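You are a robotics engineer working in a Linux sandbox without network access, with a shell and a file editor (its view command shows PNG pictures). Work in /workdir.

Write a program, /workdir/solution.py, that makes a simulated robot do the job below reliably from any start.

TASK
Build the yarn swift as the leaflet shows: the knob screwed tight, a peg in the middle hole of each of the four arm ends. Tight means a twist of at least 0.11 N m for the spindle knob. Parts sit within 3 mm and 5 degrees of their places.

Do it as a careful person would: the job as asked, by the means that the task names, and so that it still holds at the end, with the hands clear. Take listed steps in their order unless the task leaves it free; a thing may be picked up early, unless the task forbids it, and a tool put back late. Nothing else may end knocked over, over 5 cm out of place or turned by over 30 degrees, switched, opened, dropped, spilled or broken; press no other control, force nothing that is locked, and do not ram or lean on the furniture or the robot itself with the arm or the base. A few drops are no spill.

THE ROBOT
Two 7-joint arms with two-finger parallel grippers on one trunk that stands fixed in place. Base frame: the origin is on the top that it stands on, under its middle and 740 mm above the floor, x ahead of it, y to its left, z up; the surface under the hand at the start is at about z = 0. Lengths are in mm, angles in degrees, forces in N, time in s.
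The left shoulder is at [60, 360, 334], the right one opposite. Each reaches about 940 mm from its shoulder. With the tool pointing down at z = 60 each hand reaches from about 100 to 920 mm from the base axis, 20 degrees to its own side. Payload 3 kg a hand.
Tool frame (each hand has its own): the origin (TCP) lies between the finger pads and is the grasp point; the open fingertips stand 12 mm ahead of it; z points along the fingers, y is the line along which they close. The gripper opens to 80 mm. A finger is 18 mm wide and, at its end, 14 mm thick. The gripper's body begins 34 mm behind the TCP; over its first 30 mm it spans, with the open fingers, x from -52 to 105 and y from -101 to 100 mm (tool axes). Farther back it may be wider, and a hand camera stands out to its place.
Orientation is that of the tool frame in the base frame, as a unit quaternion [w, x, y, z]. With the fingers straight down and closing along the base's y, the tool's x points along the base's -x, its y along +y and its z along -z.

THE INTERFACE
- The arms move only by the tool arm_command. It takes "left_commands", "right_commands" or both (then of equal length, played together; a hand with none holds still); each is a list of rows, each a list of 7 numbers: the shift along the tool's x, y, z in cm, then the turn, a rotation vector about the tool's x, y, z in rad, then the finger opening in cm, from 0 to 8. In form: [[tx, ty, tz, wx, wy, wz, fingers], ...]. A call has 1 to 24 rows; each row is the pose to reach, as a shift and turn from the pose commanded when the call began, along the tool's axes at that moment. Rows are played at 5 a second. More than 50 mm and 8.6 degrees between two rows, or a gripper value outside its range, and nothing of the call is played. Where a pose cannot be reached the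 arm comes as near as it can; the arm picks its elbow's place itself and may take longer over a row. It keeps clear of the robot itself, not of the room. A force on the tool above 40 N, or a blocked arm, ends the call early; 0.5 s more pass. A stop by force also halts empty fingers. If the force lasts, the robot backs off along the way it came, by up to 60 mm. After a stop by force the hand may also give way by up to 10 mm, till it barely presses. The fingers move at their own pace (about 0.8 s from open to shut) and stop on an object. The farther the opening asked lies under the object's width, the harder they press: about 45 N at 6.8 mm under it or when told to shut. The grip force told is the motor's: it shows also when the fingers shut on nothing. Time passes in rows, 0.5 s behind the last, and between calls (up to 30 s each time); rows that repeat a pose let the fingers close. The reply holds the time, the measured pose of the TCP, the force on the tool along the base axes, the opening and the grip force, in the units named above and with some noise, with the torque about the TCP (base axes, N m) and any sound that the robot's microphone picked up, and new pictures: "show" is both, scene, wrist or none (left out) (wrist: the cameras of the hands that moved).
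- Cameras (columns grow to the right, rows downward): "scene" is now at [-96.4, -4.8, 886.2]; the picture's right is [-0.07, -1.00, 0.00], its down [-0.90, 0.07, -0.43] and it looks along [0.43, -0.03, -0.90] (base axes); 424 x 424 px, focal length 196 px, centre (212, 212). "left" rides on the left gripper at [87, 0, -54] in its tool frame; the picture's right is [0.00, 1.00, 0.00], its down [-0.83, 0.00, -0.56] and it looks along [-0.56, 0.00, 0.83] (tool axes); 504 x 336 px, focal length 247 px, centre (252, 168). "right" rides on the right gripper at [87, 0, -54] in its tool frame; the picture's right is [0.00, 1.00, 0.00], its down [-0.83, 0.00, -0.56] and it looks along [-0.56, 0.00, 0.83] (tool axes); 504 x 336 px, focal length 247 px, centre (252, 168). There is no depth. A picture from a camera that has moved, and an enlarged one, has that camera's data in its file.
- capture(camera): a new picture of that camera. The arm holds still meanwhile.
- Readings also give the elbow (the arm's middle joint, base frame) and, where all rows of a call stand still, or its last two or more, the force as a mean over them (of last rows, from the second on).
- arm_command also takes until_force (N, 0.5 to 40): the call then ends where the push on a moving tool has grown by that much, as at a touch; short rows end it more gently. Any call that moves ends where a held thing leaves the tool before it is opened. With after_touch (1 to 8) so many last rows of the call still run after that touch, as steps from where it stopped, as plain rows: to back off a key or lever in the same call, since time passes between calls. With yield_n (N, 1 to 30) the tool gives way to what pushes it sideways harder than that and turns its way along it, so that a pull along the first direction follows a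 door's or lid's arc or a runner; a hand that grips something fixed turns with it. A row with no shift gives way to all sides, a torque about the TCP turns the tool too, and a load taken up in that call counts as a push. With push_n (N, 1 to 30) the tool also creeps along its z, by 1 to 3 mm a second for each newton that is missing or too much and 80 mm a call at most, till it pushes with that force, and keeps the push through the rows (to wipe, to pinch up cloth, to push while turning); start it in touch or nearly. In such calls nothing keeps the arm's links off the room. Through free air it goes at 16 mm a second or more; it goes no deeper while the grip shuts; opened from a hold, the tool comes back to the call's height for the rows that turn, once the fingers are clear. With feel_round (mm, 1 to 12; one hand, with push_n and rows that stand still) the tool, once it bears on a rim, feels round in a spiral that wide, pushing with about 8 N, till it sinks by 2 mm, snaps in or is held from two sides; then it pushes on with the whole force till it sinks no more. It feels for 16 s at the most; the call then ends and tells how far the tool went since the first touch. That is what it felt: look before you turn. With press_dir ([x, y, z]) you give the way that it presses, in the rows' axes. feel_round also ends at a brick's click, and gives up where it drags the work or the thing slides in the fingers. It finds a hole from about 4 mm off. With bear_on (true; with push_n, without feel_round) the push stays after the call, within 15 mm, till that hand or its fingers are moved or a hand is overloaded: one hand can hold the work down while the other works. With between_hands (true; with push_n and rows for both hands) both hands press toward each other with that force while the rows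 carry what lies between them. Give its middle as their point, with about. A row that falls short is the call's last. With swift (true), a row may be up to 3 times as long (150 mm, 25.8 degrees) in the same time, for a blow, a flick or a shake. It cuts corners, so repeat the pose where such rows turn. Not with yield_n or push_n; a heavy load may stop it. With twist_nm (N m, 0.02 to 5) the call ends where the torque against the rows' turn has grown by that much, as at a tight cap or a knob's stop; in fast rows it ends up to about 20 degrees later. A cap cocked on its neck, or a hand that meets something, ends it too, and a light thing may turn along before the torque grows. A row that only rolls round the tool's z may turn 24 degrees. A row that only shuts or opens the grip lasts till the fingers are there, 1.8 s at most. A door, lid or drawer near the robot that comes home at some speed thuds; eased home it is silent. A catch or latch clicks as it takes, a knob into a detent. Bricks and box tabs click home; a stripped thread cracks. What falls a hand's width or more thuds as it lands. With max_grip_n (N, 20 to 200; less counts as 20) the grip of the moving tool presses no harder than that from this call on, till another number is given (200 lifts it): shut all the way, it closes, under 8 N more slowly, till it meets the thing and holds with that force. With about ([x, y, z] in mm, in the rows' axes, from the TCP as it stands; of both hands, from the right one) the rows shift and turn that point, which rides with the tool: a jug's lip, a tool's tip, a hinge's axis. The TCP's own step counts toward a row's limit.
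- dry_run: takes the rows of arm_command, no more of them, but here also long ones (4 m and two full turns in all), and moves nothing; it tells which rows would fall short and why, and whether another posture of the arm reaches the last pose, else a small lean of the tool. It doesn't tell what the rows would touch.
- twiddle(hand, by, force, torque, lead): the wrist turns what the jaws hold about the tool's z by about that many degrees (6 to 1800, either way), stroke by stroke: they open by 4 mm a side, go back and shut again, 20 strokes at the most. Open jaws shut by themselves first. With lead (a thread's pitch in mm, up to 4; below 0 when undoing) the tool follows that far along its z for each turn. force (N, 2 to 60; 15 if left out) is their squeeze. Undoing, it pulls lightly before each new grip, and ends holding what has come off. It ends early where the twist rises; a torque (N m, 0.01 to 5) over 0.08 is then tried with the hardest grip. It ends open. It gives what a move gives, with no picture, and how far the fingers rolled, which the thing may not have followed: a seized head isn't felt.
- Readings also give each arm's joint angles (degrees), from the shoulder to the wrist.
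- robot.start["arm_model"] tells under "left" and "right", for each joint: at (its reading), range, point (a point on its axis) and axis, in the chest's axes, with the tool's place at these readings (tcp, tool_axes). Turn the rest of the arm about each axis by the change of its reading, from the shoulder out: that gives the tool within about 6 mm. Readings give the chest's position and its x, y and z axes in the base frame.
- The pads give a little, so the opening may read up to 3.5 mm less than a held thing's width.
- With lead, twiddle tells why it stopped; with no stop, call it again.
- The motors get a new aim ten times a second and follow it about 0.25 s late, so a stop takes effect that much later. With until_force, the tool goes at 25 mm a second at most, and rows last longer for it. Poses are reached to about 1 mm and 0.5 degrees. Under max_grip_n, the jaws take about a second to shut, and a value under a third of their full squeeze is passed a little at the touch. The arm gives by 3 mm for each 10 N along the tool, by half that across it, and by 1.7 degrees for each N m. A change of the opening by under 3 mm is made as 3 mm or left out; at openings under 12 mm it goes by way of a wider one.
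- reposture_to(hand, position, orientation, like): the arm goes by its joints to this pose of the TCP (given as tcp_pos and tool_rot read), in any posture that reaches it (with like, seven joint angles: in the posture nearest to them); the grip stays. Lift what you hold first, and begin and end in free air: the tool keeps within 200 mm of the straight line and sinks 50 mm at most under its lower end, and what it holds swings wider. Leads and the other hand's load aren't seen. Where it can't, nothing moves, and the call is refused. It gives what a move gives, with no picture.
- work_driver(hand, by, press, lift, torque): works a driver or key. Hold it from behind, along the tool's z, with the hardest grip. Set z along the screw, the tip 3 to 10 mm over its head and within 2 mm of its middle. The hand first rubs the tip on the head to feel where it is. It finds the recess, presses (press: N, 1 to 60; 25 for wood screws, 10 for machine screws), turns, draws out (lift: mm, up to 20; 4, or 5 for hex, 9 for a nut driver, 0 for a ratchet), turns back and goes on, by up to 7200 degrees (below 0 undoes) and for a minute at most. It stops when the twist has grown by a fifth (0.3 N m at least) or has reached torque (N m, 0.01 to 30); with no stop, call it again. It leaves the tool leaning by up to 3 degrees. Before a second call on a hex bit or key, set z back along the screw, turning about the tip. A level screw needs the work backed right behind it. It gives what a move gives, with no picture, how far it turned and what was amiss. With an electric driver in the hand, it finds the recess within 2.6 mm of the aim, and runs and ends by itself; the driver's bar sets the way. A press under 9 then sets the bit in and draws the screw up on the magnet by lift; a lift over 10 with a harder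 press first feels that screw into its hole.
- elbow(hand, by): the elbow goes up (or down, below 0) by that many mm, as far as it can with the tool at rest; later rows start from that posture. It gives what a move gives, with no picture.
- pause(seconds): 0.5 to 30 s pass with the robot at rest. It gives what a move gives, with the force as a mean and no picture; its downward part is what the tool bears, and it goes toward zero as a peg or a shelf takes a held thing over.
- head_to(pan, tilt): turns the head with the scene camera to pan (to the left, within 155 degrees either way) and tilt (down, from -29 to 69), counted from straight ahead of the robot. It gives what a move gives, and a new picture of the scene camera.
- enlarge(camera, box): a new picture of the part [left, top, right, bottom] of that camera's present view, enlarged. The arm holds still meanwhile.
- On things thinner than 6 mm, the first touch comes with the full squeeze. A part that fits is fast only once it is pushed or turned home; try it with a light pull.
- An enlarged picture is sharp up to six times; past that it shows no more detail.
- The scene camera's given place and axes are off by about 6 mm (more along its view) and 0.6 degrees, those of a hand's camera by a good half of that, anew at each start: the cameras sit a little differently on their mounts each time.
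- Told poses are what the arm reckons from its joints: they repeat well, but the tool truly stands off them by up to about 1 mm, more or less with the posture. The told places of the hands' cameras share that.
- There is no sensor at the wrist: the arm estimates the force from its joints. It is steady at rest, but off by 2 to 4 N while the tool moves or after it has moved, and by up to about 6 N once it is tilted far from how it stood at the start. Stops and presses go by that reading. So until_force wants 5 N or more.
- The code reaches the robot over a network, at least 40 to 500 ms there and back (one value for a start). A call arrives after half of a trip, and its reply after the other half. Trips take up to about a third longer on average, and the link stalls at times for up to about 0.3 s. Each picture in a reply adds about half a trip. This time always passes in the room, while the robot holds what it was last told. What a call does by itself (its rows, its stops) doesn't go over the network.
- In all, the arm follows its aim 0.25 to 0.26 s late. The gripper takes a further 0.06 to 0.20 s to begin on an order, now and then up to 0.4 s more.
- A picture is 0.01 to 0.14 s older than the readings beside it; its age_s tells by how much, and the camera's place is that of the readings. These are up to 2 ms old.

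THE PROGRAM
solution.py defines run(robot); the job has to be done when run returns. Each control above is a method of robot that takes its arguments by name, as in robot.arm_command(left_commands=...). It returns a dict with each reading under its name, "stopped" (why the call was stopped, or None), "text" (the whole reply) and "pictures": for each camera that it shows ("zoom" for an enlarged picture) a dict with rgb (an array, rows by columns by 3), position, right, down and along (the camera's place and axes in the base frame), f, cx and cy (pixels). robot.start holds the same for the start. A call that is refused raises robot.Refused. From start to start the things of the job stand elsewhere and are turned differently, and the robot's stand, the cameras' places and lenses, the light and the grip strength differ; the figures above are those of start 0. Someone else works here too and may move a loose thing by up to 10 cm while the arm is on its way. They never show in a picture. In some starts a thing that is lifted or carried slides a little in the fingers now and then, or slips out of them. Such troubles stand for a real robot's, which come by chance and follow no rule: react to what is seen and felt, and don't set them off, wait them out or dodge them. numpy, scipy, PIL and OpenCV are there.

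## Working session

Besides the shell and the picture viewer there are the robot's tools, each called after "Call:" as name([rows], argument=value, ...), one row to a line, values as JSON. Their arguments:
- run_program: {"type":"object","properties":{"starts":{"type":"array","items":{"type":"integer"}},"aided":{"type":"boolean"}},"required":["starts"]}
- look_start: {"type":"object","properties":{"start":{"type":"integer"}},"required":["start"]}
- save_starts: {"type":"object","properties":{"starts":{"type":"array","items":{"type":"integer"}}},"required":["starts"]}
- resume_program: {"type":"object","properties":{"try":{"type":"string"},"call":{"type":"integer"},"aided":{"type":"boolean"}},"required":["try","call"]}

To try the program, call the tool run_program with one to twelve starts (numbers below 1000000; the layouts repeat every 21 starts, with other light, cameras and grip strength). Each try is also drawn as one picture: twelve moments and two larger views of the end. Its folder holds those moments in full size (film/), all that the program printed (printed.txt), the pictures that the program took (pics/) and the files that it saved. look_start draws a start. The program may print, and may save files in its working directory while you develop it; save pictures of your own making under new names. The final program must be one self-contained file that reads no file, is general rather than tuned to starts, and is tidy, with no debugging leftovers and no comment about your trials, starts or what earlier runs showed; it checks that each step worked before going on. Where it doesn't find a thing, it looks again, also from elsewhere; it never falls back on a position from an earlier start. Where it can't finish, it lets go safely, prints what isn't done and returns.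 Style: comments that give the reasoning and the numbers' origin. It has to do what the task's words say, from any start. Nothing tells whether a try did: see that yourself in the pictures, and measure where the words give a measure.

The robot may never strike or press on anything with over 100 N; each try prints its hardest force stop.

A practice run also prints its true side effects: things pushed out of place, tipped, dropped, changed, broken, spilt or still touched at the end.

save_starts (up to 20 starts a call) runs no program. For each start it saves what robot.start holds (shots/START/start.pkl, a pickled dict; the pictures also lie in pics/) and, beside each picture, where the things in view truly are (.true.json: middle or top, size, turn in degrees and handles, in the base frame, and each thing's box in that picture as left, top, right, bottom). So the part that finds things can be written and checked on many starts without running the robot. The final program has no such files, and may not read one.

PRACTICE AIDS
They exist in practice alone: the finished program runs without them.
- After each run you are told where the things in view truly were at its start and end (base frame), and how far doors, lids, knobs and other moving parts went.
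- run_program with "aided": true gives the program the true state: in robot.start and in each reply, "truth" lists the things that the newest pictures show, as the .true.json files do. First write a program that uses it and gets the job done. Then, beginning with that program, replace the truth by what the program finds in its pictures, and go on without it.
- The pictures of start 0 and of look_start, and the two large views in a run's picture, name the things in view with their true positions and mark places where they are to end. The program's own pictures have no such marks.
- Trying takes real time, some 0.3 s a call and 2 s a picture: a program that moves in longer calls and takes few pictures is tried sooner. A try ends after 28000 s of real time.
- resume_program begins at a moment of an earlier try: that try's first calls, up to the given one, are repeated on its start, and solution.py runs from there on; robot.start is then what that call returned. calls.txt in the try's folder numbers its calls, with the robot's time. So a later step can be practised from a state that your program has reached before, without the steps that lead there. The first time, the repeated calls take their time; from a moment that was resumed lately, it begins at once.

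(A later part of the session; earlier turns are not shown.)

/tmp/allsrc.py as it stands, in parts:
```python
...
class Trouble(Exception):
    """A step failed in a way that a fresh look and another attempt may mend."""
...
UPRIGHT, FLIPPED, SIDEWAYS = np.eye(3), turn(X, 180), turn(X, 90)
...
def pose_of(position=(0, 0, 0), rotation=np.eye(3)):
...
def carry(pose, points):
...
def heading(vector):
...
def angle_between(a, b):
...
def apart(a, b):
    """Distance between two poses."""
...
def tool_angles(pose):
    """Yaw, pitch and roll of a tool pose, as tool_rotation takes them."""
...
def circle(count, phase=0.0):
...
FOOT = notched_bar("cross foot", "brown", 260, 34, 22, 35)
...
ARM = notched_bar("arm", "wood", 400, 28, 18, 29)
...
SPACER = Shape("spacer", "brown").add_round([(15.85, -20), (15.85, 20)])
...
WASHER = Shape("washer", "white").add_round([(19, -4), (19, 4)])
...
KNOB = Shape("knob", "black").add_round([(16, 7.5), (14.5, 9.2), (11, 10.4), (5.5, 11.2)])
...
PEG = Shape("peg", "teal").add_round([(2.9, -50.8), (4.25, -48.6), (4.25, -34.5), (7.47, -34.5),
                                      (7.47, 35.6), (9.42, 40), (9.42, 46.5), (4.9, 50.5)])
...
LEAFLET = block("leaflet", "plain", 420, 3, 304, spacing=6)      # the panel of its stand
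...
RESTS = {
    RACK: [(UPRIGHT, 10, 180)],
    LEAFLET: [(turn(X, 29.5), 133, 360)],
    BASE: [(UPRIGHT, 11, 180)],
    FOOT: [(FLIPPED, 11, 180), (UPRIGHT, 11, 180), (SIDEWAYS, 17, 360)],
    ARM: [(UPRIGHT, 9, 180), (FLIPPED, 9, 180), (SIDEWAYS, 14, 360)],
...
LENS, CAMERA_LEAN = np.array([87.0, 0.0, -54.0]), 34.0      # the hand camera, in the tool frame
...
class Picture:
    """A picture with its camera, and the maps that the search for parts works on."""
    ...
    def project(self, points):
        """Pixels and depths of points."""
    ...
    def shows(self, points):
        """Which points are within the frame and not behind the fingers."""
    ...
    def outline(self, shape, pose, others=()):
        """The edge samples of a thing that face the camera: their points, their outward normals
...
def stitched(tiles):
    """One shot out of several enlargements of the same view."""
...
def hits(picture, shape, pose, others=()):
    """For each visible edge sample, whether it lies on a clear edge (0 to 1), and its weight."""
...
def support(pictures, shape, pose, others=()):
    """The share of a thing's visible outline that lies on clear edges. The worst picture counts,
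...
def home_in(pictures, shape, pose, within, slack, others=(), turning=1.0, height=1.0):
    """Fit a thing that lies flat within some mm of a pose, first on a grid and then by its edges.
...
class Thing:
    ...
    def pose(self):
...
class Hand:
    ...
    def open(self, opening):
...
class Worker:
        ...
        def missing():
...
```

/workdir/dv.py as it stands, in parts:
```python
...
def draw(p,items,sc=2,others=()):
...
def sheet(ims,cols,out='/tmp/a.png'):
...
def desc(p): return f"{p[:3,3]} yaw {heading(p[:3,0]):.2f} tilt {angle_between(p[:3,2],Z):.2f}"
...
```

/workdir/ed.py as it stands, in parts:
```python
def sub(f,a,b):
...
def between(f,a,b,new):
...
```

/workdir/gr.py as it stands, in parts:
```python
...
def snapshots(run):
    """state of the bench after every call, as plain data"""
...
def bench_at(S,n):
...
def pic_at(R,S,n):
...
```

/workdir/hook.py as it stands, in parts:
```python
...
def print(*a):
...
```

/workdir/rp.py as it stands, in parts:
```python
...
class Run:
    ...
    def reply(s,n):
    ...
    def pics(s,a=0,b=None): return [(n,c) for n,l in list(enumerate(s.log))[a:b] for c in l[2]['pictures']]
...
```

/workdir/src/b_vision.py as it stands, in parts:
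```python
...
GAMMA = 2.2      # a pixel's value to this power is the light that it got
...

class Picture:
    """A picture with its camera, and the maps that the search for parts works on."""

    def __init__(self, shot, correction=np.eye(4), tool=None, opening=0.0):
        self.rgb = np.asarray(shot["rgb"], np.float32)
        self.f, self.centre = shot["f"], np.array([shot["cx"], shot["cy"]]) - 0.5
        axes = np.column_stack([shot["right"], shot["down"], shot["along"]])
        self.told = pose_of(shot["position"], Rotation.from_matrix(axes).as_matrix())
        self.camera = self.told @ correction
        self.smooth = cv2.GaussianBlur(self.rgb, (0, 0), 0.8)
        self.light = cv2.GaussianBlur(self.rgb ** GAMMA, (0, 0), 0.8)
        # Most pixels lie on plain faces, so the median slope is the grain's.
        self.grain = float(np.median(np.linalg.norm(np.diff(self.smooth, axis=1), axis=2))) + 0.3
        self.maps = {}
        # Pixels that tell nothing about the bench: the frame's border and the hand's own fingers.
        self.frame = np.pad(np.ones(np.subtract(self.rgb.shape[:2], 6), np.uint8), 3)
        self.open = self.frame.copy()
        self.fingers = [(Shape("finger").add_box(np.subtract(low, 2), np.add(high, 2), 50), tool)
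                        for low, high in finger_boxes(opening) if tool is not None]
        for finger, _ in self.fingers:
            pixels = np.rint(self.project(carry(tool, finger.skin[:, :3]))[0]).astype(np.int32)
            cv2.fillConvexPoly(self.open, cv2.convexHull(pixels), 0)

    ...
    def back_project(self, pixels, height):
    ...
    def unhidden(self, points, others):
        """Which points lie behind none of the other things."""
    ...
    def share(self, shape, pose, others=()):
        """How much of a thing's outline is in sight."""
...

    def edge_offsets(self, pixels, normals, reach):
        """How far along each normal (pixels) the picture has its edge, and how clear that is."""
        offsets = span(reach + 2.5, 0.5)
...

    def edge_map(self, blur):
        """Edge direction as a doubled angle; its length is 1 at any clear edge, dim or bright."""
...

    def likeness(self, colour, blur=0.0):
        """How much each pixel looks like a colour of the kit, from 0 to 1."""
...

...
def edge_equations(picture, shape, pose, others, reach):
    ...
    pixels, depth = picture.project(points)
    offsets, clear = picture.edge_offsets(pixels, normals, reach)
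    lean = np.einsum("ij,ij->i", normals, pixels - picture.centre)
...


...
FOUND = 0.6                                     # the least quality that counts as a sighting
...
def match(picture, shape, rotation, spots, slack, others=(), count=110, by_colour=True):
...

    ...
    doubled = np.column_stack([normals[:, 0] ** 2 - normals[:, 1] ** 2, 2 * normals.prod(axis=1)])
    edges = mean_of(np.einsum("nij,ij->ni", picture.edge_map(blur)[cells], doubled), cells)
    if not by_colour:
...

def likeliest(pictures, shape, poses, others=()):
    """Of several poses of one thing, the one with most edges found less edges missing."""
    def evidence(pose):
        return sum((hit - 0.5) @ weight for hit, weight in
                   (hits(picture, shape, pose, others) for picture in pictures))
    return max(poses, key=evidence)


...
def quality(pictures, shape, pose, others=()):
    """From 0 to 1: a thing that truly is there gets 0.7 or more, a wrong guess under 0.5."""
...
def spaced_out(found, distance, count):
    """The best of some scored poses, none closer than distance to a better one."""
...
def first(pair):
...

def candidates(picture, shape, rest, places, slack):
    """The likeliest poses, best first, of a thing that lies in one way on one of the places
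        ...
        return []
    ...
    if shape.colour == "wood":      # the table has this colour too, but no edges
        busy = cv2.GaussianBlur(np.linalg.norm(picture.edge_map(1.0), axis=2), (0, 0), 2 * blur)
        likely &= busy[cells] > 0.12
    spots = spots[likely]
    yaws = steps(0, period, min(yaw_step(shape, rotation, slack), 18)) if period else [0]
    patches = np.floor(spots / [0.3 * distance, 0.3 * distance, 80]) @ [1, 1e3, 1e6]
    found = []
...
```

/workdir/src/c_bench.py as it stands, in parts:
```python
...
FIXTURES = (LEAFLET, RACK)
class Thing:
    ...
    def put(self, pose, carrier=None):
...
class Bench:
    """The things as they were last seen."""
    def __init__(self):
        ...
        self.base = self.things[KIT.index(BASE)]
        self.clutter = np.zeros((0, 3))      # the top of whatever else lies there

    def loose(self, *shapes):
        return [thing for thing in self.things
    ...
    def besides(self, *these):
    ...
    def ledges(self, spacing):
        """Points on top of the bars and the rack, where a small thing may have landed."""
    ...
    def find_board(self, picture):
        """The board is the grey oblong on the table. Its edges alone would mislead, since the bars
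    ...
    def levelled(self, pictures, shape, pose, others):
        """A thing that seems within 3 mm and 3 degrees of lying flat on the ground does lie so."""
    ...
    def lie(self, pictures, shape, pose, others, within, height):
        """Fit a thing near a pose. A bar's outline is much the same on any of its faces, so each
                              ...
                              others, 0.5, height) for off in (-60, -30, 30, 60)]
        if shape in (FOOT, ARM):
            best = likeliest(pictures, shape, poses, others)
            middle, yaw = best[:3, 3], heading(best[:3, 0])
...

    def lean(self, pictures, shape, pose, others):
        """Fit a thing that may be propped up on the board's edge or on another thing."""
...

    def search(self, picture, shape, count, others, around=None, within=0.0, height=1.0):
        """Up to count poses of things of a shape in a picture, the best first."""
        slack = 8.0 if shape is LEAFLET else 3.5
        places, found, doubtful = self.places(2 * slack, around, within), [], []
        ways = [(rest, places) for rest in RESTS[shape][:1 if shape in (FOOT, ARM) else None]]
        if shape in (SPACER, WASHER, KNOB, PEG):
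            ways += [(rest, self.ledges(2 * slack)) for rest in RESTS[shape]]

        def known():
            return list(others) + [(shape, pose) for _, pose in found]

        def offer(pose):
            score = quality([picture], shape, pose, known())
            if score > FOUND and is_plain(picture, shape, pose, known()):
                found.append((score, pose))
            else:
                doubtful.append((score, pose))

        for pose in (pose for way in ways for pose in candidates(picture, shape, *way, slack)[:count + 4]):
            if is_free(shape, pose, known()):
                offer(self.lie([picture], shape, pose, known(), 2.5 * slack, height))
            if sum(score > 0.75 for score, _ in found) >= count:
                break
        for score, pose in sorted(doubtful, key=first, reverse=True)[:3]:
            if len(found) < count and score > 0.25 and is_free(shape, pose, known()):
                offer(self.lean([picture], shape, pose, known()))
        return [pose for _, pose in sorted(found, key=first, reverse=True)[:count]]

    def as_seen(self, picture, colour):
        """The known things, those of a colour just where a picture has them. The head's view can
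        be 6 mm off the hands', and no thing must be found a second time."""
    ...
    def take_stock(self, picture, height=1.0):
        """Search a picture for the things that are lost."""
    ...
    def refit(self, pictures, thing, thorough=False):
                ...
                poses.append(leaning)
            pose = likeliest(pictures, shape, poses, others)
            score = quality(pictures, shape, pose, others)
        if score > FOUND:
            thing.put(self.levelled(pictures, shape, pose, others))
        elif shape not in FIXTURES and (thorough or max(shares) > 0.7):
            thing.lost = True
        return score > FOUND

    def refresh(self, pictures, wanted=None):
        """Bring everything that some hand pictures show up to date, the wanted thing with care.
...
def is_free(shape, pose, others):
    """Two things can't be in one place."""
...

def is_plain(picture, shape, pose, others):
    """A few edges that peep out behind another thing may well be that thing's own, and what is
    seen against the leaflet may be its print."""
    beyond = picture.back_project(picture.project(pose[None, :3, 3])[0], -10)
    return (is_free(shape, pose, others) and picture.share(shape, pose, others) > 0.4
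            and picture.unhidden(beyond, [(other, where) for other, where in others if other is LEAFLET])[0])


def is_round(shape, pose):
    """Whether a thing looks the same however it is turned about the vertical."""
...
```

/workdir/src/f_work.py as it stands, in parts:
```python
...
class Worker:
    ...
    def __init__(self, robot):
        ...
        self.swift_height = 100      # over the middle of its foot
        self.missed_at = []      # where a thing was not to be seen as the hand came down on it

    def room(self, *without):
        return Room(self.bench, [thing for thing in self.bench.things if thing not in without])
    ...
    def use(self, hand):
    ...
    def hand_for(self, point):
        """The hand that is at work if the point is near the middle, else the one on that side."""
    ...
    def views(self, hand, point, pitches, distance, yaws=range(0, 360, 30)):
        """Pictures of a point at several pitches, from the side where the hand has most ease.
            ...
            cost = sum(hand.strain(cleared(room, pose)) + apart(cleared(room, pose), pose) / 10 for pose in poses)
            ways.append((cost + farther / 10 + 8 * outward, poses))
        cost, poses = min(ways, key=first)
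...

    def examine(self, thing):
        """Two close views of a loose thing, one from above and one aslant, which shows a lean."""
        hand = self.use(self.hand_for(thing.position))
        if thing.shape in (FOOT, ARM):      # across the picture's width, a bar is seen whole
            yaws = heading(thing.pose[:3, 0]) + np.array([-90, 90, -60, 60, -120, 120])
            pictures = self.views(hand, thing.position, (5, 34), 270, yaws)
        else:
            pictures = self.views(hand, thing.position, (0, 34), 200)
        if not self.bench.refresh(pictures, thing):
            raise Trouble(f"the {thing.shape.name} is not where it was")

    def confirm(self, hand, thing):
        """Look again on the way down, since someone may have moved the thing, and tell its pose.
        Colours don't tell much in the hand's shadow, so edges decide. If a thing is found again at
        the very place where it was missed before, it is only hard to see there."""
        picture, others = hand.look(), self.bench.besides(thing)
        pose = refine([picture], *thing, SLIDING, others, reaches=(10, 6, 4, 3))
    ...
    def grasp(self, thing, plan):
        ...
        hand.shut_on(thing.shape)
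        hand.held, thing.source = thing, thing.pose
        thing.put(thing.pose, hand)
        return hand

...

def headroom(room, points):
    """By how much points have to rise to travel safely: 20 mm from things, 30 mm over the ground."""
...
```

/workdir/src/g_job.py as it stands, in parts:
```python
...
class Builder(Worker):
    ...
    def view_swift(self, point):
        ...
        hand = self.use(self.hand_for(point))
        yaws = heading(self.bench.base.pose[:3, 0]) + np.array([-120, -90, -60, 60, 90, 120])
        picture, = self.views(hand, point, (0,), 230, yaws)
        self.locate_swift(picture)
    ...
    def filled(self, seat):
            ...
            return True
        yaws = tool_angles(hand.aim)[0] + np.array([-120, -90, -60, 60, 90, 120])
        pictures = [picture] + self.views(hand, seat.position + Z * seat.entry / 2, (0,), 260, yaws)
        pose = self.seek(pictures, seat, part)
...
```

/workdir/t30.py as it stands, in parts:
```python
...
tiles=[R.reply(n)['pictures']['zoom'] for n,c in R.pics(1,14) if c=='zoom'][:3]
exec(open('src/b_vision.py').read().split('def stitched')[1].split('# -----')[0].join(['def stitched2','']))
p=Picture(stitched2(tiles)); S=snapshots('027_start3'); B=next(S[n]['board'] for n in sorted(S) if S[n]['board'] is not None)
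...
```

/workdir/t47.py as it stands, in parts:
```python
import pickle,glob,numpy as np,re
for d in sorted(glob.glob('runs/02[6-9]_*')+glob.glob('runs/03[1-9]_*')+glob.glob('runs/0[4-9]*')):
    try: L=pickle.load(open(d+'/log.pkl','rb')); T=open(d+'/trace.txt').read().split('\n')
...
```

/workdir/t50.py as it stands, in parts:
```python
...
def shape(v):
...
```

```bash
cd /workdir && cat > t52.py <<'E'
from t51 import *
def show(p,shape,pose,o,half=190,sc=3):
    im=draw(p,[],sc); pts,n,b,tr,w=p.outline(shape,pose,o); m=p.shows(pts); h,w=hits(p,shape,pose,o)
    for u,hh in zip(p.project(pts[m])[0],h): cv2.circle(im,tuple(int(v) for v in (u+.5)*sc),1,(int(255*(1-hh)),int(255*hh),0),-1)
    u=(p.project(pose[:3,3])[0]*sc).astype(int); im=cv2.copyMakeBorder(im,half,half,half,half,0); return im[u[1]:u[1]+2*half,u[0]:u[0]+2*half]
if __name__=='__main__':
  ims=[]
  for run,ms,e,pt in (('032_start0',(830,834),850,(540,179,19)),('032_start4',(982,986,990),1010,(568,-248,19)),('032_start0',(637,),803,(419,76,19))):
    R=Run(run); S=snapshots(run); b=bench_at(S,e); t=min(b.things,key=lambda t:np.linalg.norm(t.position-pt))
    for m in ms:
        p=pic_at(R,S,m); f=home_in([p],PEG,t.pose,8,1.5,(),1,1); print(m,desc(f),p.grain); ims.append(show(p,PEG,f,(),220))
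  sheet(ims,3)
E
python3 t52.py
```

```text
830 [540.04 179.88  20.4 ] yaw 88.62 tilt 89.92 1.3531494617462159
834 [540.02 179.49  19.33] yaw 89.87 tilt 89.94 1.3867063999176026
982 [ 570.73 -248.46   18.78] yaw -1.77 tilt 86.70 1.060165810585022
986 [ 569.61 -248.14   19.73] yaw -1.50 tilt 86.77 1.0223668098449707
990 [ 565.3  -251.58   18.28] yaw -1.88 tilt 86.69 0.9287999153137207
637 [419.37  74.6   19.31] yaw -172.31 tilt 90.01 1.4656880378723145
```

View /tmp/a.png

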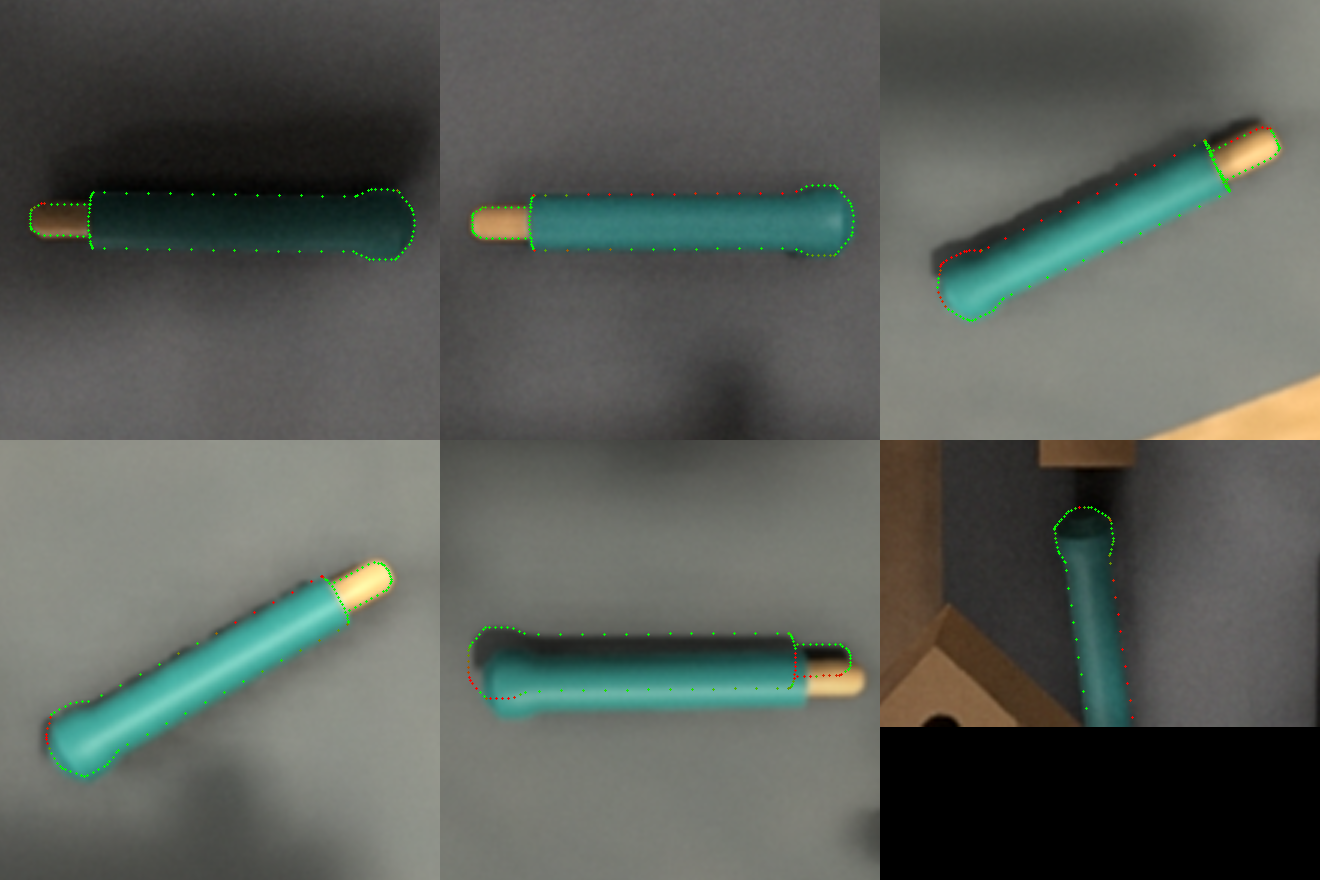

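```bash
cd /workdir && python3 - <<'E'
from ed import *
f='src/b_vision.py'
s=open(f).read()
i=s.index('    def edge_offsets(self'); j=s.index('    def likeness(self')
body=s[i:j]; s=s[:i]+'''    def edges(self, shape, rotation):
        """The edges to fit a thing to. The shading on a fallen peg and its shadow are stronger
        than its outline, so for it the picture's brightness is evened out."""
        even = shape is PEG and abs(rotation[2, 2]) < 0.9
        if ("edges", even) not in self.maps:
            hues = 128 * (self.rgb + 10) / (self.rgb.mean(axis=2, keepdims=True) + 10)
            self.maps["edges", even] = Edges(hues if even else self.rgb)
        return self.maps["edges", even]

'''+s[j:]
body=body.replace('def edge_offsets','def offsets')
k=body.index('    def edge_map')
body=body[:k]+'''    @functools.cached_property
    def directions(self):
        """Edge direction as a doubled angle; its length is 1 at any clear edge, dim or bright."""
        gx, gy = (cv2.Sobel(self.smooth, cv2.CV_32F, *d, scale=0.125) for d in ((1, 0), (0, 1)))
        xx, xy, yy = (cv2.GaussianBlur(v.sum(axis=2), (0, 0), 0.8) for v in (gx * gx, gx * gy, gy * gy))
        floor = (2 * self.grain) ** 2 + (0.04 * self.smooth.mean(axis=2)) ** 2
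        return np.dstack([xx - yy, 2 * xy]) / (xx + yy + floor)[..., None]

    def blurred(self, blur):
        if blur not in self.maps:
            # An edge is about four pixels wide; blurring thins it out by this gain.
            gain = max(1.0, np.hypot(blur, 1.6) / 1.8)
            wide = gain * cv2.GaussianBlur(self.directions, (0, 0), blur)
            self.maps[blur] = wide / np.maximum(1, np.linalg.norm(wide, axis=2))[..., None]
        return self.maps[blur]

'''
init='''        self.smooth = cv2.GaussianBlur(self.rgb, (0, 0), 0.8)
        self.light = cv2.GaussianBlur(self.rgb ** GAMMA, (0, 0), 0.8)
        # Most pixels lie on plain faces, so the median slope is the grain's.
        self.grain = float(np.median(np.linalg.norm(np.diff(self.smooth, axis=1), axis=2))) + 0.3
'''
s=s.replace(init,'')
s=s.replace('class Picture:','''class Edges:
    """The edges in an image."""

    def __init__(self, rgb):
'''+init.replace('self.rgb','rgb')+'''        self.maps = {}

'''+body+'\nclass Picture:')
s=s.replace('picture.edge_offsets(','picture.edges(shape, pose).offsets(').replace('picture.edge_map(blur)','picture.edges(shape, pose).blurred(blur)')
open(f,'w').write(s)
sub(f,'''        busy = cv2.GaussianBlur(np.linalg.norm(picture.edge_map(1.0), axis=2), (0, 0), 2 * blur)
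        likely &= busy[cells] > 0.12''','''        busy = np.linalg.norm(picture.edges(shape, rotation).blurred(1.0), axis=2)
        likely &= cv2.GaussianBlur(busy, (0, 0), 2 * blur)[cells] > 0.12''')
sub(f,'def candidates(picture, shape, rest, places, slack):','def candidates(picture, shape, rest, places, slack, others):')
sub(f,'''    spots = spots[likely]
''','''    spots = spots[likely]
    spots = spots[stands_out(picture, shape, spots, others)]
''')
sub(f,'def candidates(','''def stands_out(picture, shape, points, others):
    """Which points are in line neither with a known thing of a shape, which would only be found
    again, nor with the leaflet, whose print shows all the parts."""
    beyond = picture.back_project(picture.project(points)[0], -10)
    return picture.unhidden(beyond, [(other, pose) for other, pose in others if other in (shape, LEAFLET)])


def candidates(''')
sub(f,'''def likeliest(pictures, shape, poses, others=()):
    """Of several poses of one thing, the one with most edges found less edges missing."""
    def evidence(pose):
        return sum((hit - 0.5) @ weight for hit, weight in
                   (hits(picture, shape, pose, others) for picture in pictures))
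    return max(poses, key=evidence)
''','''def evidence(pictures, shape, pose, others=()):
    """The length of a thing's edges that are found, less that of those that are missing."""
    tallies = [hits(picture, shape, pose, others) for picture in pictures]
    return sum((2 * hit - 1) @ weight for hit, weight in tallies)


def likeliest(pictures, shape, poses, others=()):
    return max(poses, key=lambda pose: evidence(pictures, shape, pose, others))
''')
f='src/c_bench.py'
between(f,'def is_plain(','def is_round','''def is_plain(picture, shape, pose, others):
    """A few edges that peep out behind another thing may well be that thing's own."""
    return is_free(shape, pose, others) and picture.share(shape, pose, others) > 0.4


''')
between(f,'    def search(self','    def as_seen','''    def search(self, picture, shape, count, others, around=None, within=0.0, height=1.0):
        """Up to count poses of things of a shape in a picture, the likeliest first."""
        slack = 8.0 if shape is LEAFLET else 3.5
        places = self.places(2 * slack, around, within)
        ways = [(rest, places) for rest in RESTS[shape][:1 if shape in (FOOT, ARM) else None]]
        if shape in (SPACER, WASHER, KNOB, PEG):
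            ways += [(rest, self.ledges(2 * slack)) for rest in RESTS[shape][shape is PEG:]]

        def sightings():
            found = []
            for score, pose in sorted(fits, key=lambda fit: -evidence([picture], shape, fit[1], others)):
                known = others + [(shape, other) for other in found]
                if (score > FOUND and is_plain(picture, shape, pose, known)
                        and stands_out(picture, shape, pose[None, :3, 3], known)[0]
                        and not any(kind is shape and apart(pose, other) < 8 for kind, other in self.mirages)):
                    found.append(pose)
            return found[:count]

        def scored(pose):
            return quality([picture], shape, pose, others), pose

        fits = [scored(self.lie([picture], shape, pose, others, 2.5 * slack, height)) for way in ways
                for pose in candidates(picture, shape, *way, slack, others)[:count + 4] if is_free(shape, pose, others)]
        known = others + [(shape, pose) for pose in sightings()]
        if len(known) < len(others) + count:
            doubtful = [fit for fit in fits if 0.25 < fit[0] and is_free(shape, fit[1], known)]
            fits += [scored(self.lean([picture], shape, pose, known)) for pose in spaced_out(doubtful, 20, 3)]
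        return sightings()

''')
sub(f,'''whatever else lies there
''','''whatever else lies there
        self.mirages = []                    # sightings that a close look has not borne out
''')
sub(f,'''        if shape in (FOOT, ARM):
            best = likeliest(pictures, shape, poses, others)''','''        if shape is KNOB and abs(pose[2, 2]) > 0.5:
            poses.append(home_in(pictures, shape, poses[0] @ pose_of(rotation=FLIPPED), 6, 1.5, others, 1, height))
        if shape in (FOOT, ARM):
            best = likeliest(pictures, shape, poses, others)''')
E
grep -n "edge_offsets\|\.grain\|edge_map" src/*.py t5*.py | grep -v "self.grain"; (python3 t51.py "[0,1,2,6]" > /tmp/o1 2>&1 &); python3 t51.py "[3,4,5]" > /tmp/o2 2>&1; sleep 45; cat /tmp/o1 /tmp/o2
```

```text
t50.py:34:            pts,n,b,tr,_=p.outline(K,pose); m=p.shows(pts)&b; u,dep=p.project(pts[m]); o,c=p.edge_offsets(u,n[m],reach); g=c>.7
t52.py:11:        p=pic_at(R,S,m); f=home_in([p],PEG,t.pose,8,1.5,(),1,1); print(m,desc(f),p.grain); ims.append(show(p,PEG,f,(),220))
032_start4 peg [553.  -37.5 108. ]
  672r sh1.0 0.81/0.86 ok; 674r sh1.0 0.84/0.77 ok; 680h sh0.8 0.91/0.86 ok; 717l sh0.6 0.92/0.81 ok; 721l sh0.7 0.92/0.87 ok; 727h sh0.8 0.92/0.86 ok; 738l sh0.7 0.93/0.89 ok; 744h sh0.8 0.92/0.86 ok; 755l sh0.7 0.94/0.88 ok; 761h sh0.8 0.92/0.85 ok; 772l sh0.7 0.92/0.87 ok; 778h sh0.8 0.93/0.86 WRONG [553.67 -22.64 104.2 ] yaw 9.65 tilt 88.23; 789l sh0.7 0.94/0.88 ok; 795h sh0.8 0.90/0.86 WRONG [552.72 -22.46 104.97] yaw 11.13 tilt 88.50; 806l sh0.7 0.92/0.88 ok; 812h sh0.8 0.92/0.86 ok; 823l sh0.7 0.94/0.88 ok; 829h sh0.8 0.91/0.86 WRONG [553.45 -22.61 104.23] yaw 8.86 tilt 88.17; 877h sh0.8 0.92/0.86 ok; 891h sh0.8 0.90/0.86 ok; 906h sh0.9 0.92/0.86 ok; 921h sh0.9 0.91/0.86 WRONG [553.39 -22.49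 104.5 ] yaw 8.39 tilt 88.58; 935h sh0.8 0.92/0.85 ok
032_start4 peg [ 568.  -248.    19.6]
  974r sh1.0 0.92/0.88 ok; 978r sh1.0 0.91/0.89 ok; 982r sh1.0 0.91/0.88 ok; 986r sh1.0 0.90/0.89 ok; 990r sh1.0 0.91/0.90 ok; 994r sh1.0 0.90/0.88 ok; 998r sh1.0 0.92/0.88 ok; 1002r sh1.0 0.91/0.89 ok; 1006r sh1.0 0.91/0.88 ok; 1010r sh1.0 0.92/0.87 ok
032_start4 peg [583.  61. 107.]
  1304l sh1.0 0.96/0.88 ok; 1306l sh1.0 0.87/0.85 ok; 1312h sh1.0 0.95/0.91 ok; 1319l sh0.5 0.96/0.69 ok; 1323l sh1.0 0.86/0.85 ok; 1327l sh1.0 0.95/0.88 ok
032_start5 washer [471.  -36.   36.5]
  223l sh0.7 1.00/0.93 ok; 225l sh0.6 0.99/0.93 ok; 231h sh0.8 0.97/0.93 -; 233r sh0.9 0.97/0.93 ok; 235r sh0.9 0.99/0.92 ok; 238r sh0.9 1.00/0.92 ok; 242r sh1.0 1.00/0.93 ok
032_start0 peg [419.   76.   19.5]
  584r sh0.6 0.76/0.65 ok; 586r sh0.5 0.80/0.50 -; 592h sh0.7 0.93/0.74 ok; 600r sh0.5 0.66/0.40 -; 608r sh0.4 0.97/0.67 WRONG [450.58 120.69  19.12] yaw -48.07 tilt 89.95; 619r sh0.5 0.97/1.00 WRONG [416.15  90.49  19.75] yaw 5.42 tilt 90.05; 621r sh0.7 0.98/1.00 ok; 625l sh1.0 0.87/0.95 ok; 629l sh0.7 0.96/1.00 ok; 633l sh0.9 0.88/0.89 ok; 637l sh0.7 0.94/1.00 ok; 670r sh0.6 0.76/0.66 ok
032_start0 peg [540.  179.   19.5]
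  830l sh1.0 0.93/0.88 ok; 834l sh1.0 0.97/0.87 ok; 838l sh1.0 0.86/0.88 ok; 842l sh1.0 0.98/0.87 ok; 846l sh1.0 0.91/0.88 ok; 850l sh1.0 0.97/0.87 ok; 855l sh1.0 0.83/1.00 ok; 858l sh1.0 0.96/0.98 ok; 861l sh1.0 0.88/0.88 ok; 869h sh1.0 0.93/0.83 ok; 871r sh0.7 0.81/0.63 -; 884h sh1.0 0.93/0.82 ok
032_start2 knob [449.  173.   21.5]
  376l sh0.0 0.00/0.00 WRONG [541.85  14.1   27.8 ] yaw -154.92 tilt 67.06; 384h sh0.4 0.72/0.11 WRONG [616.93 101.64  22.42] yaw 30.65 tilt 39.23; 387l sh1.0 0.89/0.53 ok; 391l sh1.0 0.87/0.51 ok; 395l sh0.8 0.87/0.05 WRONG [435.65 -48.48  24.55] yaw 57.28 tilt 12.00; 399l sh1.0 1.00/0.04 -; 410h sh0.4 0.72/0.15 WRONG [543.77  37.33  31.94] yaw 0.25 tilt 11.58; 413l sh1.0 0.90/0.53 ok; 417l sh1.0 0.86/0.51 ok; 421l sh0.8 0.86/0.05 WRONG [434.22 -47.78  24.54] yaw 54.28 tilt 13.12; 425l sh1.0 1.00/0.02 -; 428l sh0.0 0.00/0.00 WRONG [541.71  15.98  25.18] yaw 32.47 tilt 53.11; 436h sh0.4 0.71/0.16 WRONG [615.56 101.45  23.35] yaw 38.19 tilt 38.87; 440l sh1.0 0.92/0.56 ok; 444l sh1.0 0.86/0.50 ok
```

```bash
cd /workdir && python3 - <<'E'
from ed import *
f='src/c_bench.py'
sub(f,'''            pose = likeliest(pictures, shape, poses, others)
            score = quality(pictures, shape, pose, others)
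        if score > FOUND:
            thing.put(self.levelled(pictures, shape, pose, others))
        elif shape not in FIXTURES and (thorough or max(shares) > 0.7):
            thing.lost = True
        return score > FOUND
''','''            pose = likeliest(pictures, shape, poses, others)
        # In the hand's shadow colours fade, but a whole outline leaves no doubt either.
        seen = quality(pictures, shape, pose, others) > FOUND or support(pictures, shape, pose, others) > 0.8
        if seen:
            thing.put(self.levelled(pictures, shape, pose, others))
        elif shape not in FIXTURES and (thorough or max(shares) > 0.7):
            thing.lost = True
        return seen
''')
f='src/f_work.py'
between(f,'    def examine(self','    def confirm','''    def examine(self, thing):
        """Two close views of a loose thing, one from above and one aslant, which shows a lean."""
        hand, (shape, pose) = self.use(self.hand_for(thing.position)), thing
        if shape in (FOOT, ARM):      # across the picture's width, a bar is seen whole
            pictures = self.views(hand, thing.position, (5, 34), 270, across(pose[:3, 0]))
        elif shape is PEG and angle_between(pose[:3, 2], Z) > 8:
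            pictures = self.views(hand, thing.position, (0, 34), 200, across(pose[:3, 2]))
        else:
            pictures = self.views(hand, thing.position, (0, 34), 200)
        if not self.bench.refresh(pictures, thing):
            self.poor_views.append(pictures[0].eye)
            if thing.lost or apart(thing.pose, pose) > 20:
                self.bench.mirages.append((shape, pose))
            raise Trouble(f"the {shape.name} is not where it was")

''')
sub(f,'''            ways.append((cost + farther / 10 + 8 * outward, poses))''','''            cost += 4 * sum(np.linalg.norm(carry(poses[0], LENS) - eye) < 90 for eye in self.poor_views)
            ways.append((cost + farther / 10 + 8 * outward, poses))''')
sub(f,'''        self.missed_at = []      # where a thing was not to be seen as the hand came down on it
''','''        self.missed_at = []       # where a thing was not to be seen as the hand came down on it
        self.poor_views = []      # where the camera was when a close look failed
''')
sub(f,'''        hand.held, thing.source = thing, thing.pose
''','''        hand.held, thing.source = thing, thing.pose
        self.bench.mirages.clear()
''')
sub(f,'''def headroom(''','''def across(direction):
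    """The tool's yaws at which its camera looks more or less across a direction."""
    return heading(direction) + np.array([-90, 90, -60, 60, -120, 120])


def headroom(''')
f='src/g_job.py'
sub(f,'''        yaws = heading(self.bench.base.pose[:3, 0]) + np.array([-120, -90, -60, 60, 90, 120])
        picture, = self.views(hand, point, (0,), 230, yaws)''','''        picture, = self.views(hand, point, (0,), 230, across(self.bench.base.pose[:3, 0]))''')
sub(f,'''        yaws = tool_angles(hand.aim)[0] + np.array([-120, -90, -60, 60, 90, 120])
        pictures = [picture] + self.views(hand, seat.position + Z * seat.entry / 2, (0,), 260, yaws)''','''        pictures = [picture] + self.views(hand, seat.position + Z * seat.entry / 2, (0,), 260, across(hand.aim[:3, 0]))''')
E
cat > t53.py <<'E'
"""first survey on all runs with pictures, against the truth"""
from t43 import *
import glob
for d in sorted(glob.glob('runs/029_*')+glob.glob('runs/03[1-9]_*'))[int(sys.argv[1])::2]:
    run=d[5:]; R=Run(run); st=int(run.split('start')[1]); ns=[m for m,c in R.pics(0,30) if c=='zoom'][:3]
    p=Picture(stitched([R.reply(m)['pictures']['zoom'] for m in ns])); b=Bench(); t0=time.time(); b.find_board(p); b.take_stock(p,4); dt=time.time()-t0
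    e=bench_at(snapshots(run),75); bad=[]
    for t in e.things:
        dmin=min((apart(t.pose,x.pose)+ (50 if t.shape in(FOOT,ARM,KNOB,PEG) and angle_between(t.pose[:3,2],x.pose[:3,2])>20 else 0) for x in b.besides() if x.shape is t.shape),default=999)
        if dmin>20: bad.append((t.shape.name,round(dmin),desc(t.pose)))
    print(run,f'{dt:.0f}s',bad,flush=True)
E
(python3 t53.py 0 > /tmp/o1 2>&1 &); python3 t53.py 1 > /tmp/o2 2>&1; sleep 5; cat /tmp/o1 /tmp/o2
```

```text
029_start0 24s [('spacer', 21, '[ 515.91 -231.12   31.  ] yaw -0.69 tilt 0.00'), ('washer', 280, '[530.38 189.73  15.18] yaw 60.28 tilt 0.04')]
029_start28 25s [('cross foot', 331, '[515.32 -20.35 109.23] yaw -179.89 tilt 179.78'), ('washer', 20, '[ 515.07 -309.65   15.  ] yaw 0.31 tilt 0.00')]
031_start0 26s [('leaflet', 20, '[233.96 -38.03 127.92] yaw -99.66 tilt 29.25'), ('spacer', 21, '[ 515.56 -231.22   31.  ] yaw -0.78 tilt 0.00'), ('washer', 442, '[520.91 370.03  15.38] yaw 90.21 tilt 0.14')]
031_start4 27s [('cross foot', 247, '[ 442.32 -121.93   22.  ] yaw 97.51 tilt 0.00')]
032_start0 24s [('spacer', 21, '[ 515.96 -231.54   31.  ] yaw -0.66 tilt 0.00'), ('washer', 99, '[ 509.49 -399.76   15.06] yaw -120.07 tilt 0.16')]
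029_start1 22s [('washer', 280, '[509.75 139.54  15.1 ] yaw 30.02 tilt 0.12')]
029_start3 24s [('cross foot', 330, '[515.24 -20.04 103.28] yaw 179.99 tilt 179.71')]
031_start2 24s [('cross foot', 329, '[515.01 -20.85 109.39] yaw -179.89 tilt 179.75')]
031_start5 25s [('cross foot', 325, '[513.93 -19.59 118.81] yaw 179.67 tilt 179.77')]
032_start2 23s [('cross foot', 332, '[514.93 -19.72 117.41] yaw -179.97 tilt 179.97')]
032_start5 24s [('cross foot', 322, '[514.16 -20.27 108.63] yaw -179.57 tilt 179.83')]
```

```bash
cd /workdir && sed -i 's/snapshots(run),75/snapshots(run),50/; s/dmin>20/dmin>25/' t53.py; (python3 t53.py 0 > /tmp/o1 2>&1 &); python3 t53.py 1 > /tmp/o2 2>&1; sleep 15; cat /tmp/o1 /tmp/o2; ./build.sh "{0:[('peg',0.4,30)],2:[('knob',0.4,45)],4:[('peg',0.62,60)],7:[('washer',),('washer',0.72,0)]}"
```

```text
029_start0 24s []
029_start28 23s []
031_start0 24s []
031_start4 25s []
032_start0 26s []
032_start4 26s []
029_start1 24s []
029_start3 24s []
031_start2 25s []
031_start5 27s []
032_start2 25s []
032_start5 26s []
{522.9: [('peg', 0.4, 30)], 493.7: [('knob', 0.4, 45)], 509.4: [('peg', 0.62, 60)], 473.2: [('washer',), ('washer', 0.72, 0)]}
2338 solution.py
```

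Call:
run_program(starts=[0,2,4,7])

```text
start 0: the program ran to its end; ended at 1279 s after 827 calls; force stops 0; side effects: swift peg0 is still touched; picture: runs/033_start0/film.png
truly, at the start (base frame, mm): cross foot middle [410.0, -315.0, 22.0], turned 90.0 degrees; swift spacer middle [515.0, -230.0, 31.0], turned 90.0 degrees; swift arm middle [620.0, -256.0, 20.0], turned 90.0 degrees; nylon washer middle [515.0, -310.0, 15.0], turned 90.0 degrees; swift arm middle [620.0, 216.0, 20.0], turned 90.0 degrees; nylon washer middle [407.0, -56.0, 15.0], turned -30.0 degrees; yarn peg middle [415.0, 170.0, 66.0], turned 90.0 degrees; yarn peg middle [415.0, 228.0, 66.0], turned 90.0 degrees; yarn peg middle [415.0, 286.0, 66.0], turned 90.0 degrees; yarn peg middle [415.0, 344.0, 66.0], turned 90.0 degrees; spindle knob middle [515.0, 280.0, 22.0], turned 90.0 degrees; swift foot with spindle middle [515.0, -20.0, 67.0], turned 90.0 degrees; grey project board middle [515.0, -20.0, 16.0], turned 90.0 degrees; yarn swift leaflet middle [208.0, -31.0, 133.0], turned 80.0 degrees
truly, at the end (base frame, mm): cross foot middle [516.0, -20.0, 22.0], turned -180.0 degrees; swift arm middle [516.0, -20.0, 90.0], turned 146.0 degrees; swift arm middle [516.0, -20.0, 90.0], turned 57.0 degrees; yarn peg middle [446.0, -619.0, 324.0], turned 87.0 degrees; yarn peg middle [644.0, -107.0, 133.0], turned 54.0 degrees; yarn peg middle [431.0, -149.0, 133.0], turned 25.0 degrees; yarn peg middle [601.0, 110.0, 133.0], turned -2.0 degrees; spindle knob middle [516.0, -20.0, 119.0], turned 60.0 degrees; orange t-shirt middle [338.0, 569.0, 31.0], its own corners (two of the hem, then the upper outer ends) [[327.0, 601.0, 9.0], [320.0, 575.0, 1.0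], [252.0, 511.0, 1.0], [438.0, 597.0, 2.0]], the middle of its top edge [355.0, 526.0, 2.0], 22% lying open
[348] Once more: the washer has moved.
[568] The knob holds against 0.36 N m.
[611] Once more: forced drop of the peg.
[761] Once more: the peg is hemmed in.
[792] Once more: there is no way to take the peg as it lies.
[823] Once more: there is no room to put the peg down.
[823] Once more: there is no room to put the peg down.
[823] Once more: there is no room to put the peg down.
[823] Once more: there is no room to put the peg down.
[823] Once more: there is no room to put the peg down.
[823] Once more: there is no room to put the peg down.
[823] Once more: there is no room to put the peg down.
[823] Once more: there is no room to put the peg down.
[823] Once more: there is no room to put the peg down.
[823] Once more: there is no room to put the peg down.
[823] Stopped: a step has failed twelve times.
[827] Not done: an arm end has no peg.
calls 827 cpu 109

start 2: the program ran to its end; ended at 1142 s after 719 calls; force stops 0; side effects: none; picture: runs/033_start2/film.png
truly, at the start (base frame, mm): cross foot middle [410.0, -315.0, 22.0], turned 90.0 degrees; swift spacer middle [515.0, -230.0, 31.0], turned 90.0 degrees; swift arm middle [601.0, -375.0, 20.0], turned 83.0 degrees; nylon washer middle [515.0, -310.0, 15.0], turned 90.0 degrees; swift arm middle [620.0, 216.0, 20.0], turned 90.0 degrees; nylon washer middle [294.0, 239.0, 4.0], turned -50.0 degrees; yarn peg middle [415.0, 170.0, 66.0], turned 90.0 degrees; yarn peg middle [415.0, 228.0, 66.0], turned 90.0 degrees; yarn peg middle [415.0, 286.0, 66.0], turned 90.0 degrees; yarn peg middle [415.0, 344.0, 66.0], turned 90.0 degrees; spindle knob middle [474.0, 273.0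, 22.0], turned 5.0 degrees; swift foot with spindle middle [515.0, -20.0, 67.0], turned 90.0 degrees; grey project board middle [515.0, -20.0, 16.0], turned 90.0 degrees
truly, at the end (base frame, mm): cross foot middle [516.0, -19.0, 22.0], turned 180.0 degrees; swift arm middle [516.0, -19.0, 90.0], turned 136.0 degrees; swift arm middle [516.0, -19.0, 90.0], turned 45.0 degrees; nylon washer middle [516.0, -19.0, 103.0], turned -80.0 degrees; yarn peg middle [415.0, 170.0, 66.0], turned 90.0 degrees; yarn peg middle [415.0, 228.0, 66.0], turned 90.0 degrees; yarn peg middle [415.0, 286.0, 66.0], turned 90.0 degrees; yarn peg middle [415.0, 344.0, 66.0], turned 90.0 degrees; spindle knob middle [573.0, -221.0, 27.0], turned 86.0 degrees; orange t-shirt middle [338.0, 569.0, 31.0], its own corners (two of the hem, then the upper outer ends) [[327.0, 601.0, 9.0], [320.0, 575.0, 1.0], [252.0, 511.0, 1.0], [438.0, 597.0, 2.0]], the middle of its top edge [355.0, 526.0, 2.0], 22% lying open
[374] Once more: forced drop of the knob.
[392] Once more: the knob is not where it was.
[400] Once more: the knob is not where it was.
[417] Once more: the knob is not where it was.
[447] Once more: the knob is not where it was.
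[478] Once more: the knob is not where it was.
[495] Once more: the knob is not where it was.
[523] Once more: the knob is hemmed in.
[563] Once more: there is no way to take the knob as it lies.
[594] Once more: there is no way to take the knob as it lies.
[649] Once more: the knob does not go on.
[710] Once more: the knob does not go on.
[710] Stopped: a step has failed twelve times.
[719] Not done: the knob is not on the spindle; the knob is not tight; an arm end has no peg; an arm end has no peg; an arm end has no peg; an arm end has no peg.
calls 719 cpu 139

start 4: the program ran to its end; ended at 1919 s after 1150 calls; force stops 0; side effects: none; picture: runs/033_start4/film.png
truly, at the start (base frame, mm): cross foot middle [410.0, -315.0, 22.0], turned 90.0 degrees; swift spacer middle [515.0, -230.0, 31.0], turned 90.0 degrees; swift arm middle [627.0, -354.0, 20.0], turned 76.0 degrees; nylon washer middle [515.0, -310.0, 15.0], turned 90.0 degrees; swift arm middle [620.0, 216.0, 20.0], turned 90.0 degrees; nylon washer middle [324.0, 155.0, 4.0], turned 0.0 degrees; yarn peg middle [415.0, 170.0, 66.0], turned 90.0 degrees; yarn peg middle [415.0, 228.0, 66.0], turned 90.0 degrees; yarn peg middle [415.0, 286.0, 66.0], turned 90.0 degrees; yarn peg middle [415.0, 344.0, 66.0], turned 90.0 degrees; spindle knob middle [515.0, 280.0, 22.0], turned 90.0 degrees; swift foot with spindle middle [515.0, -20.0, 67.0], turned 90.0 degrees; grey project board middle [515.0, -20.0, 16.0], turned 90.0 degrees
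truly, at the end (base frame, mm): cross foot middle [527.0, -5.0, 22.0], turned -180.0 degrees; swift arm middle [528.0, -5.0, 90.0], turned 145.0 degrees; swift arm middle [528.0, -5.0, 90.0], turned 55.0 degrees; yarn peg middle [577.0, -250.0, 20.0], turned -96.0 degrees; yarn peg middle [654.0, -94.0, 133.0], turned 53.0 degrees; yarn peg middle [438.0, -131.0, 133.0], turned 21.0 degrees; yarn peg middle [617.0, 122.0, 133.0], turned -4.0 degrees; spindle knob middle [528.0, -5.0, 119.0], turned 49.0 degrees; orange t-shirt middle [339.0, 569.0, 31.0], its own corners (two of the hem, then the upper outer ends) [[327.0, 601.0, 9.0], [320.0, 575.0, 1.0], [252.0, 511.0, 1.0], [438.0, 596.0, 2.0]], the middle of its top edge [355.0, 525.0, 2.0], 22% lying open
[123] Once more: the spacer slipped out of the fingers.
[642] The knob holds against 0.34 N m.
[683] Once more: forced drop of the peg.
[823] Once more: there is no way to take the peg as it lies.
[852] Once more: there is no way to take the peg as it lies.
[882] Once more: there is no way to take the peg as it lies.
[913] Once more: there is no way to take the peg as it lies.
[933] Once more: the fingers met something on their way down.
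[966] Once more: there is no way to take the peg as it lies.
[998] Once more: there is no way to take the peg as it lies.
[1026] Once more: the peg slipped out of the fingers.
[1058] Once more: the fingers met something on their way down.
[1078] Once more: the fingers met something on their way down.
[1106] Once more: the peg slipped out of the fingers.
[1146] Once more: the peg slipped out of the fingers.
[1146] Stopped: a step has failed twelve times.
[1150] Not done: an arm end has no peg.
calls 1150 cpu 135

start 7: the program ran to its end; ended at 1359 s after 899 calls; force stops 0; side effects: none; picture: runs/033_start7/film.png
truly, at the start (base frame, mm): cross foot middle [410.0, -315.0, 22.0], turned 90.0 degrees; swift spacer middle [515.0, -230.0, 31.0], turned 90.0 degrees; swift arm middle [573.0, -312.0, 20.0], turned 87.0 degrees; nylon washer middle [515.0, -310.0, 15.0], turned 90.0 degrees; swift arm middle [620.0, 216.0, 20.0], turned 90.0 degrees; nylon washer middle [374.0, 68.0, 15.0], turned -98.0 degrees; yarn peg middle [415.0, 170.0, 66.0], turned 90.0 degrees; yarn peg middle [415.0, 228.0, 66.0], turned 90.0 degrees; yarn peg middle [415.0, 286.0, 66.0], turned 90.0 degrees; yarn peg middle [415.0, 344.0, 66.0], turned 90.0 degrees; spindle knob middle [481.0, 288.0, 22.0], turned -122.0 degrees; swift foot with spindle middle [515.0, -20.0, 67.0], turned 90.0 degrees; orange t-shirt middle [339.0, 569.0, 31.0], its own corners (two of the hem, then the upper outer ends) [[327.0, 601.0, 9.0], [320.0, 575.0, 1.0], [252.0, 511.0, 1.0], [438.0, 596.0, 2.0]], the middle of its top edge [355.0, 525.0, 2.0], 22% lying open; grey project board middle [515.0, -20.0, 16.0], turned 90.0 degrees
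truly, at the end (base frame, mm): cross foot middle [515.0, -20.0, 22.0], turned -179.0 degrees; swift spacer middle [515.0, -20.0, 53.0], turned 151.0 degrees; swift arm middle [515.0, -20.0, 90.0], turned 137.0 degrees; nylon washer middle [515.0, -20.0, 103.0], turned 174.0 degrees; swift arm middle [515.0, -20.0, 90.0], turned 46.0 degrees; yarn peg middle [628.0, -126.0, 133.0], turned 46.0 degrees; yarn peg middle [408.0, -132.0, 133.0], turned 16.0 degrees; yarn peg middle [622.0, 92.0, 133.0], turned 47.0 degrees; yarn peg middle [402.0, 85.0, 133.0], turned 47.0 degrees; spindle knob middle [515.0, -20.0, 119.0], turned 166.0 degrees; orange t-shirt middle [339.0, 569.0, 31.0], its own corners (two of the hem, then the upper outer ends) [[327.0, 601.0, 9.0], [320.0, 575.0, 1.0], [252.0, 511.0, 1.0], [438.0, 596.0, 2.0]], the middle of its top edge [355.0, 525.0, 2.0], 22% lying open
[307] Once more: the washer is not where it was.
[329] Once more: forced drop of the washer.
[413] Once more: there is no way to take the washer as it lies.
[718] The knob holds against 0.34 N m.
[899] The swift is built.
calls 899 cpu 91
```

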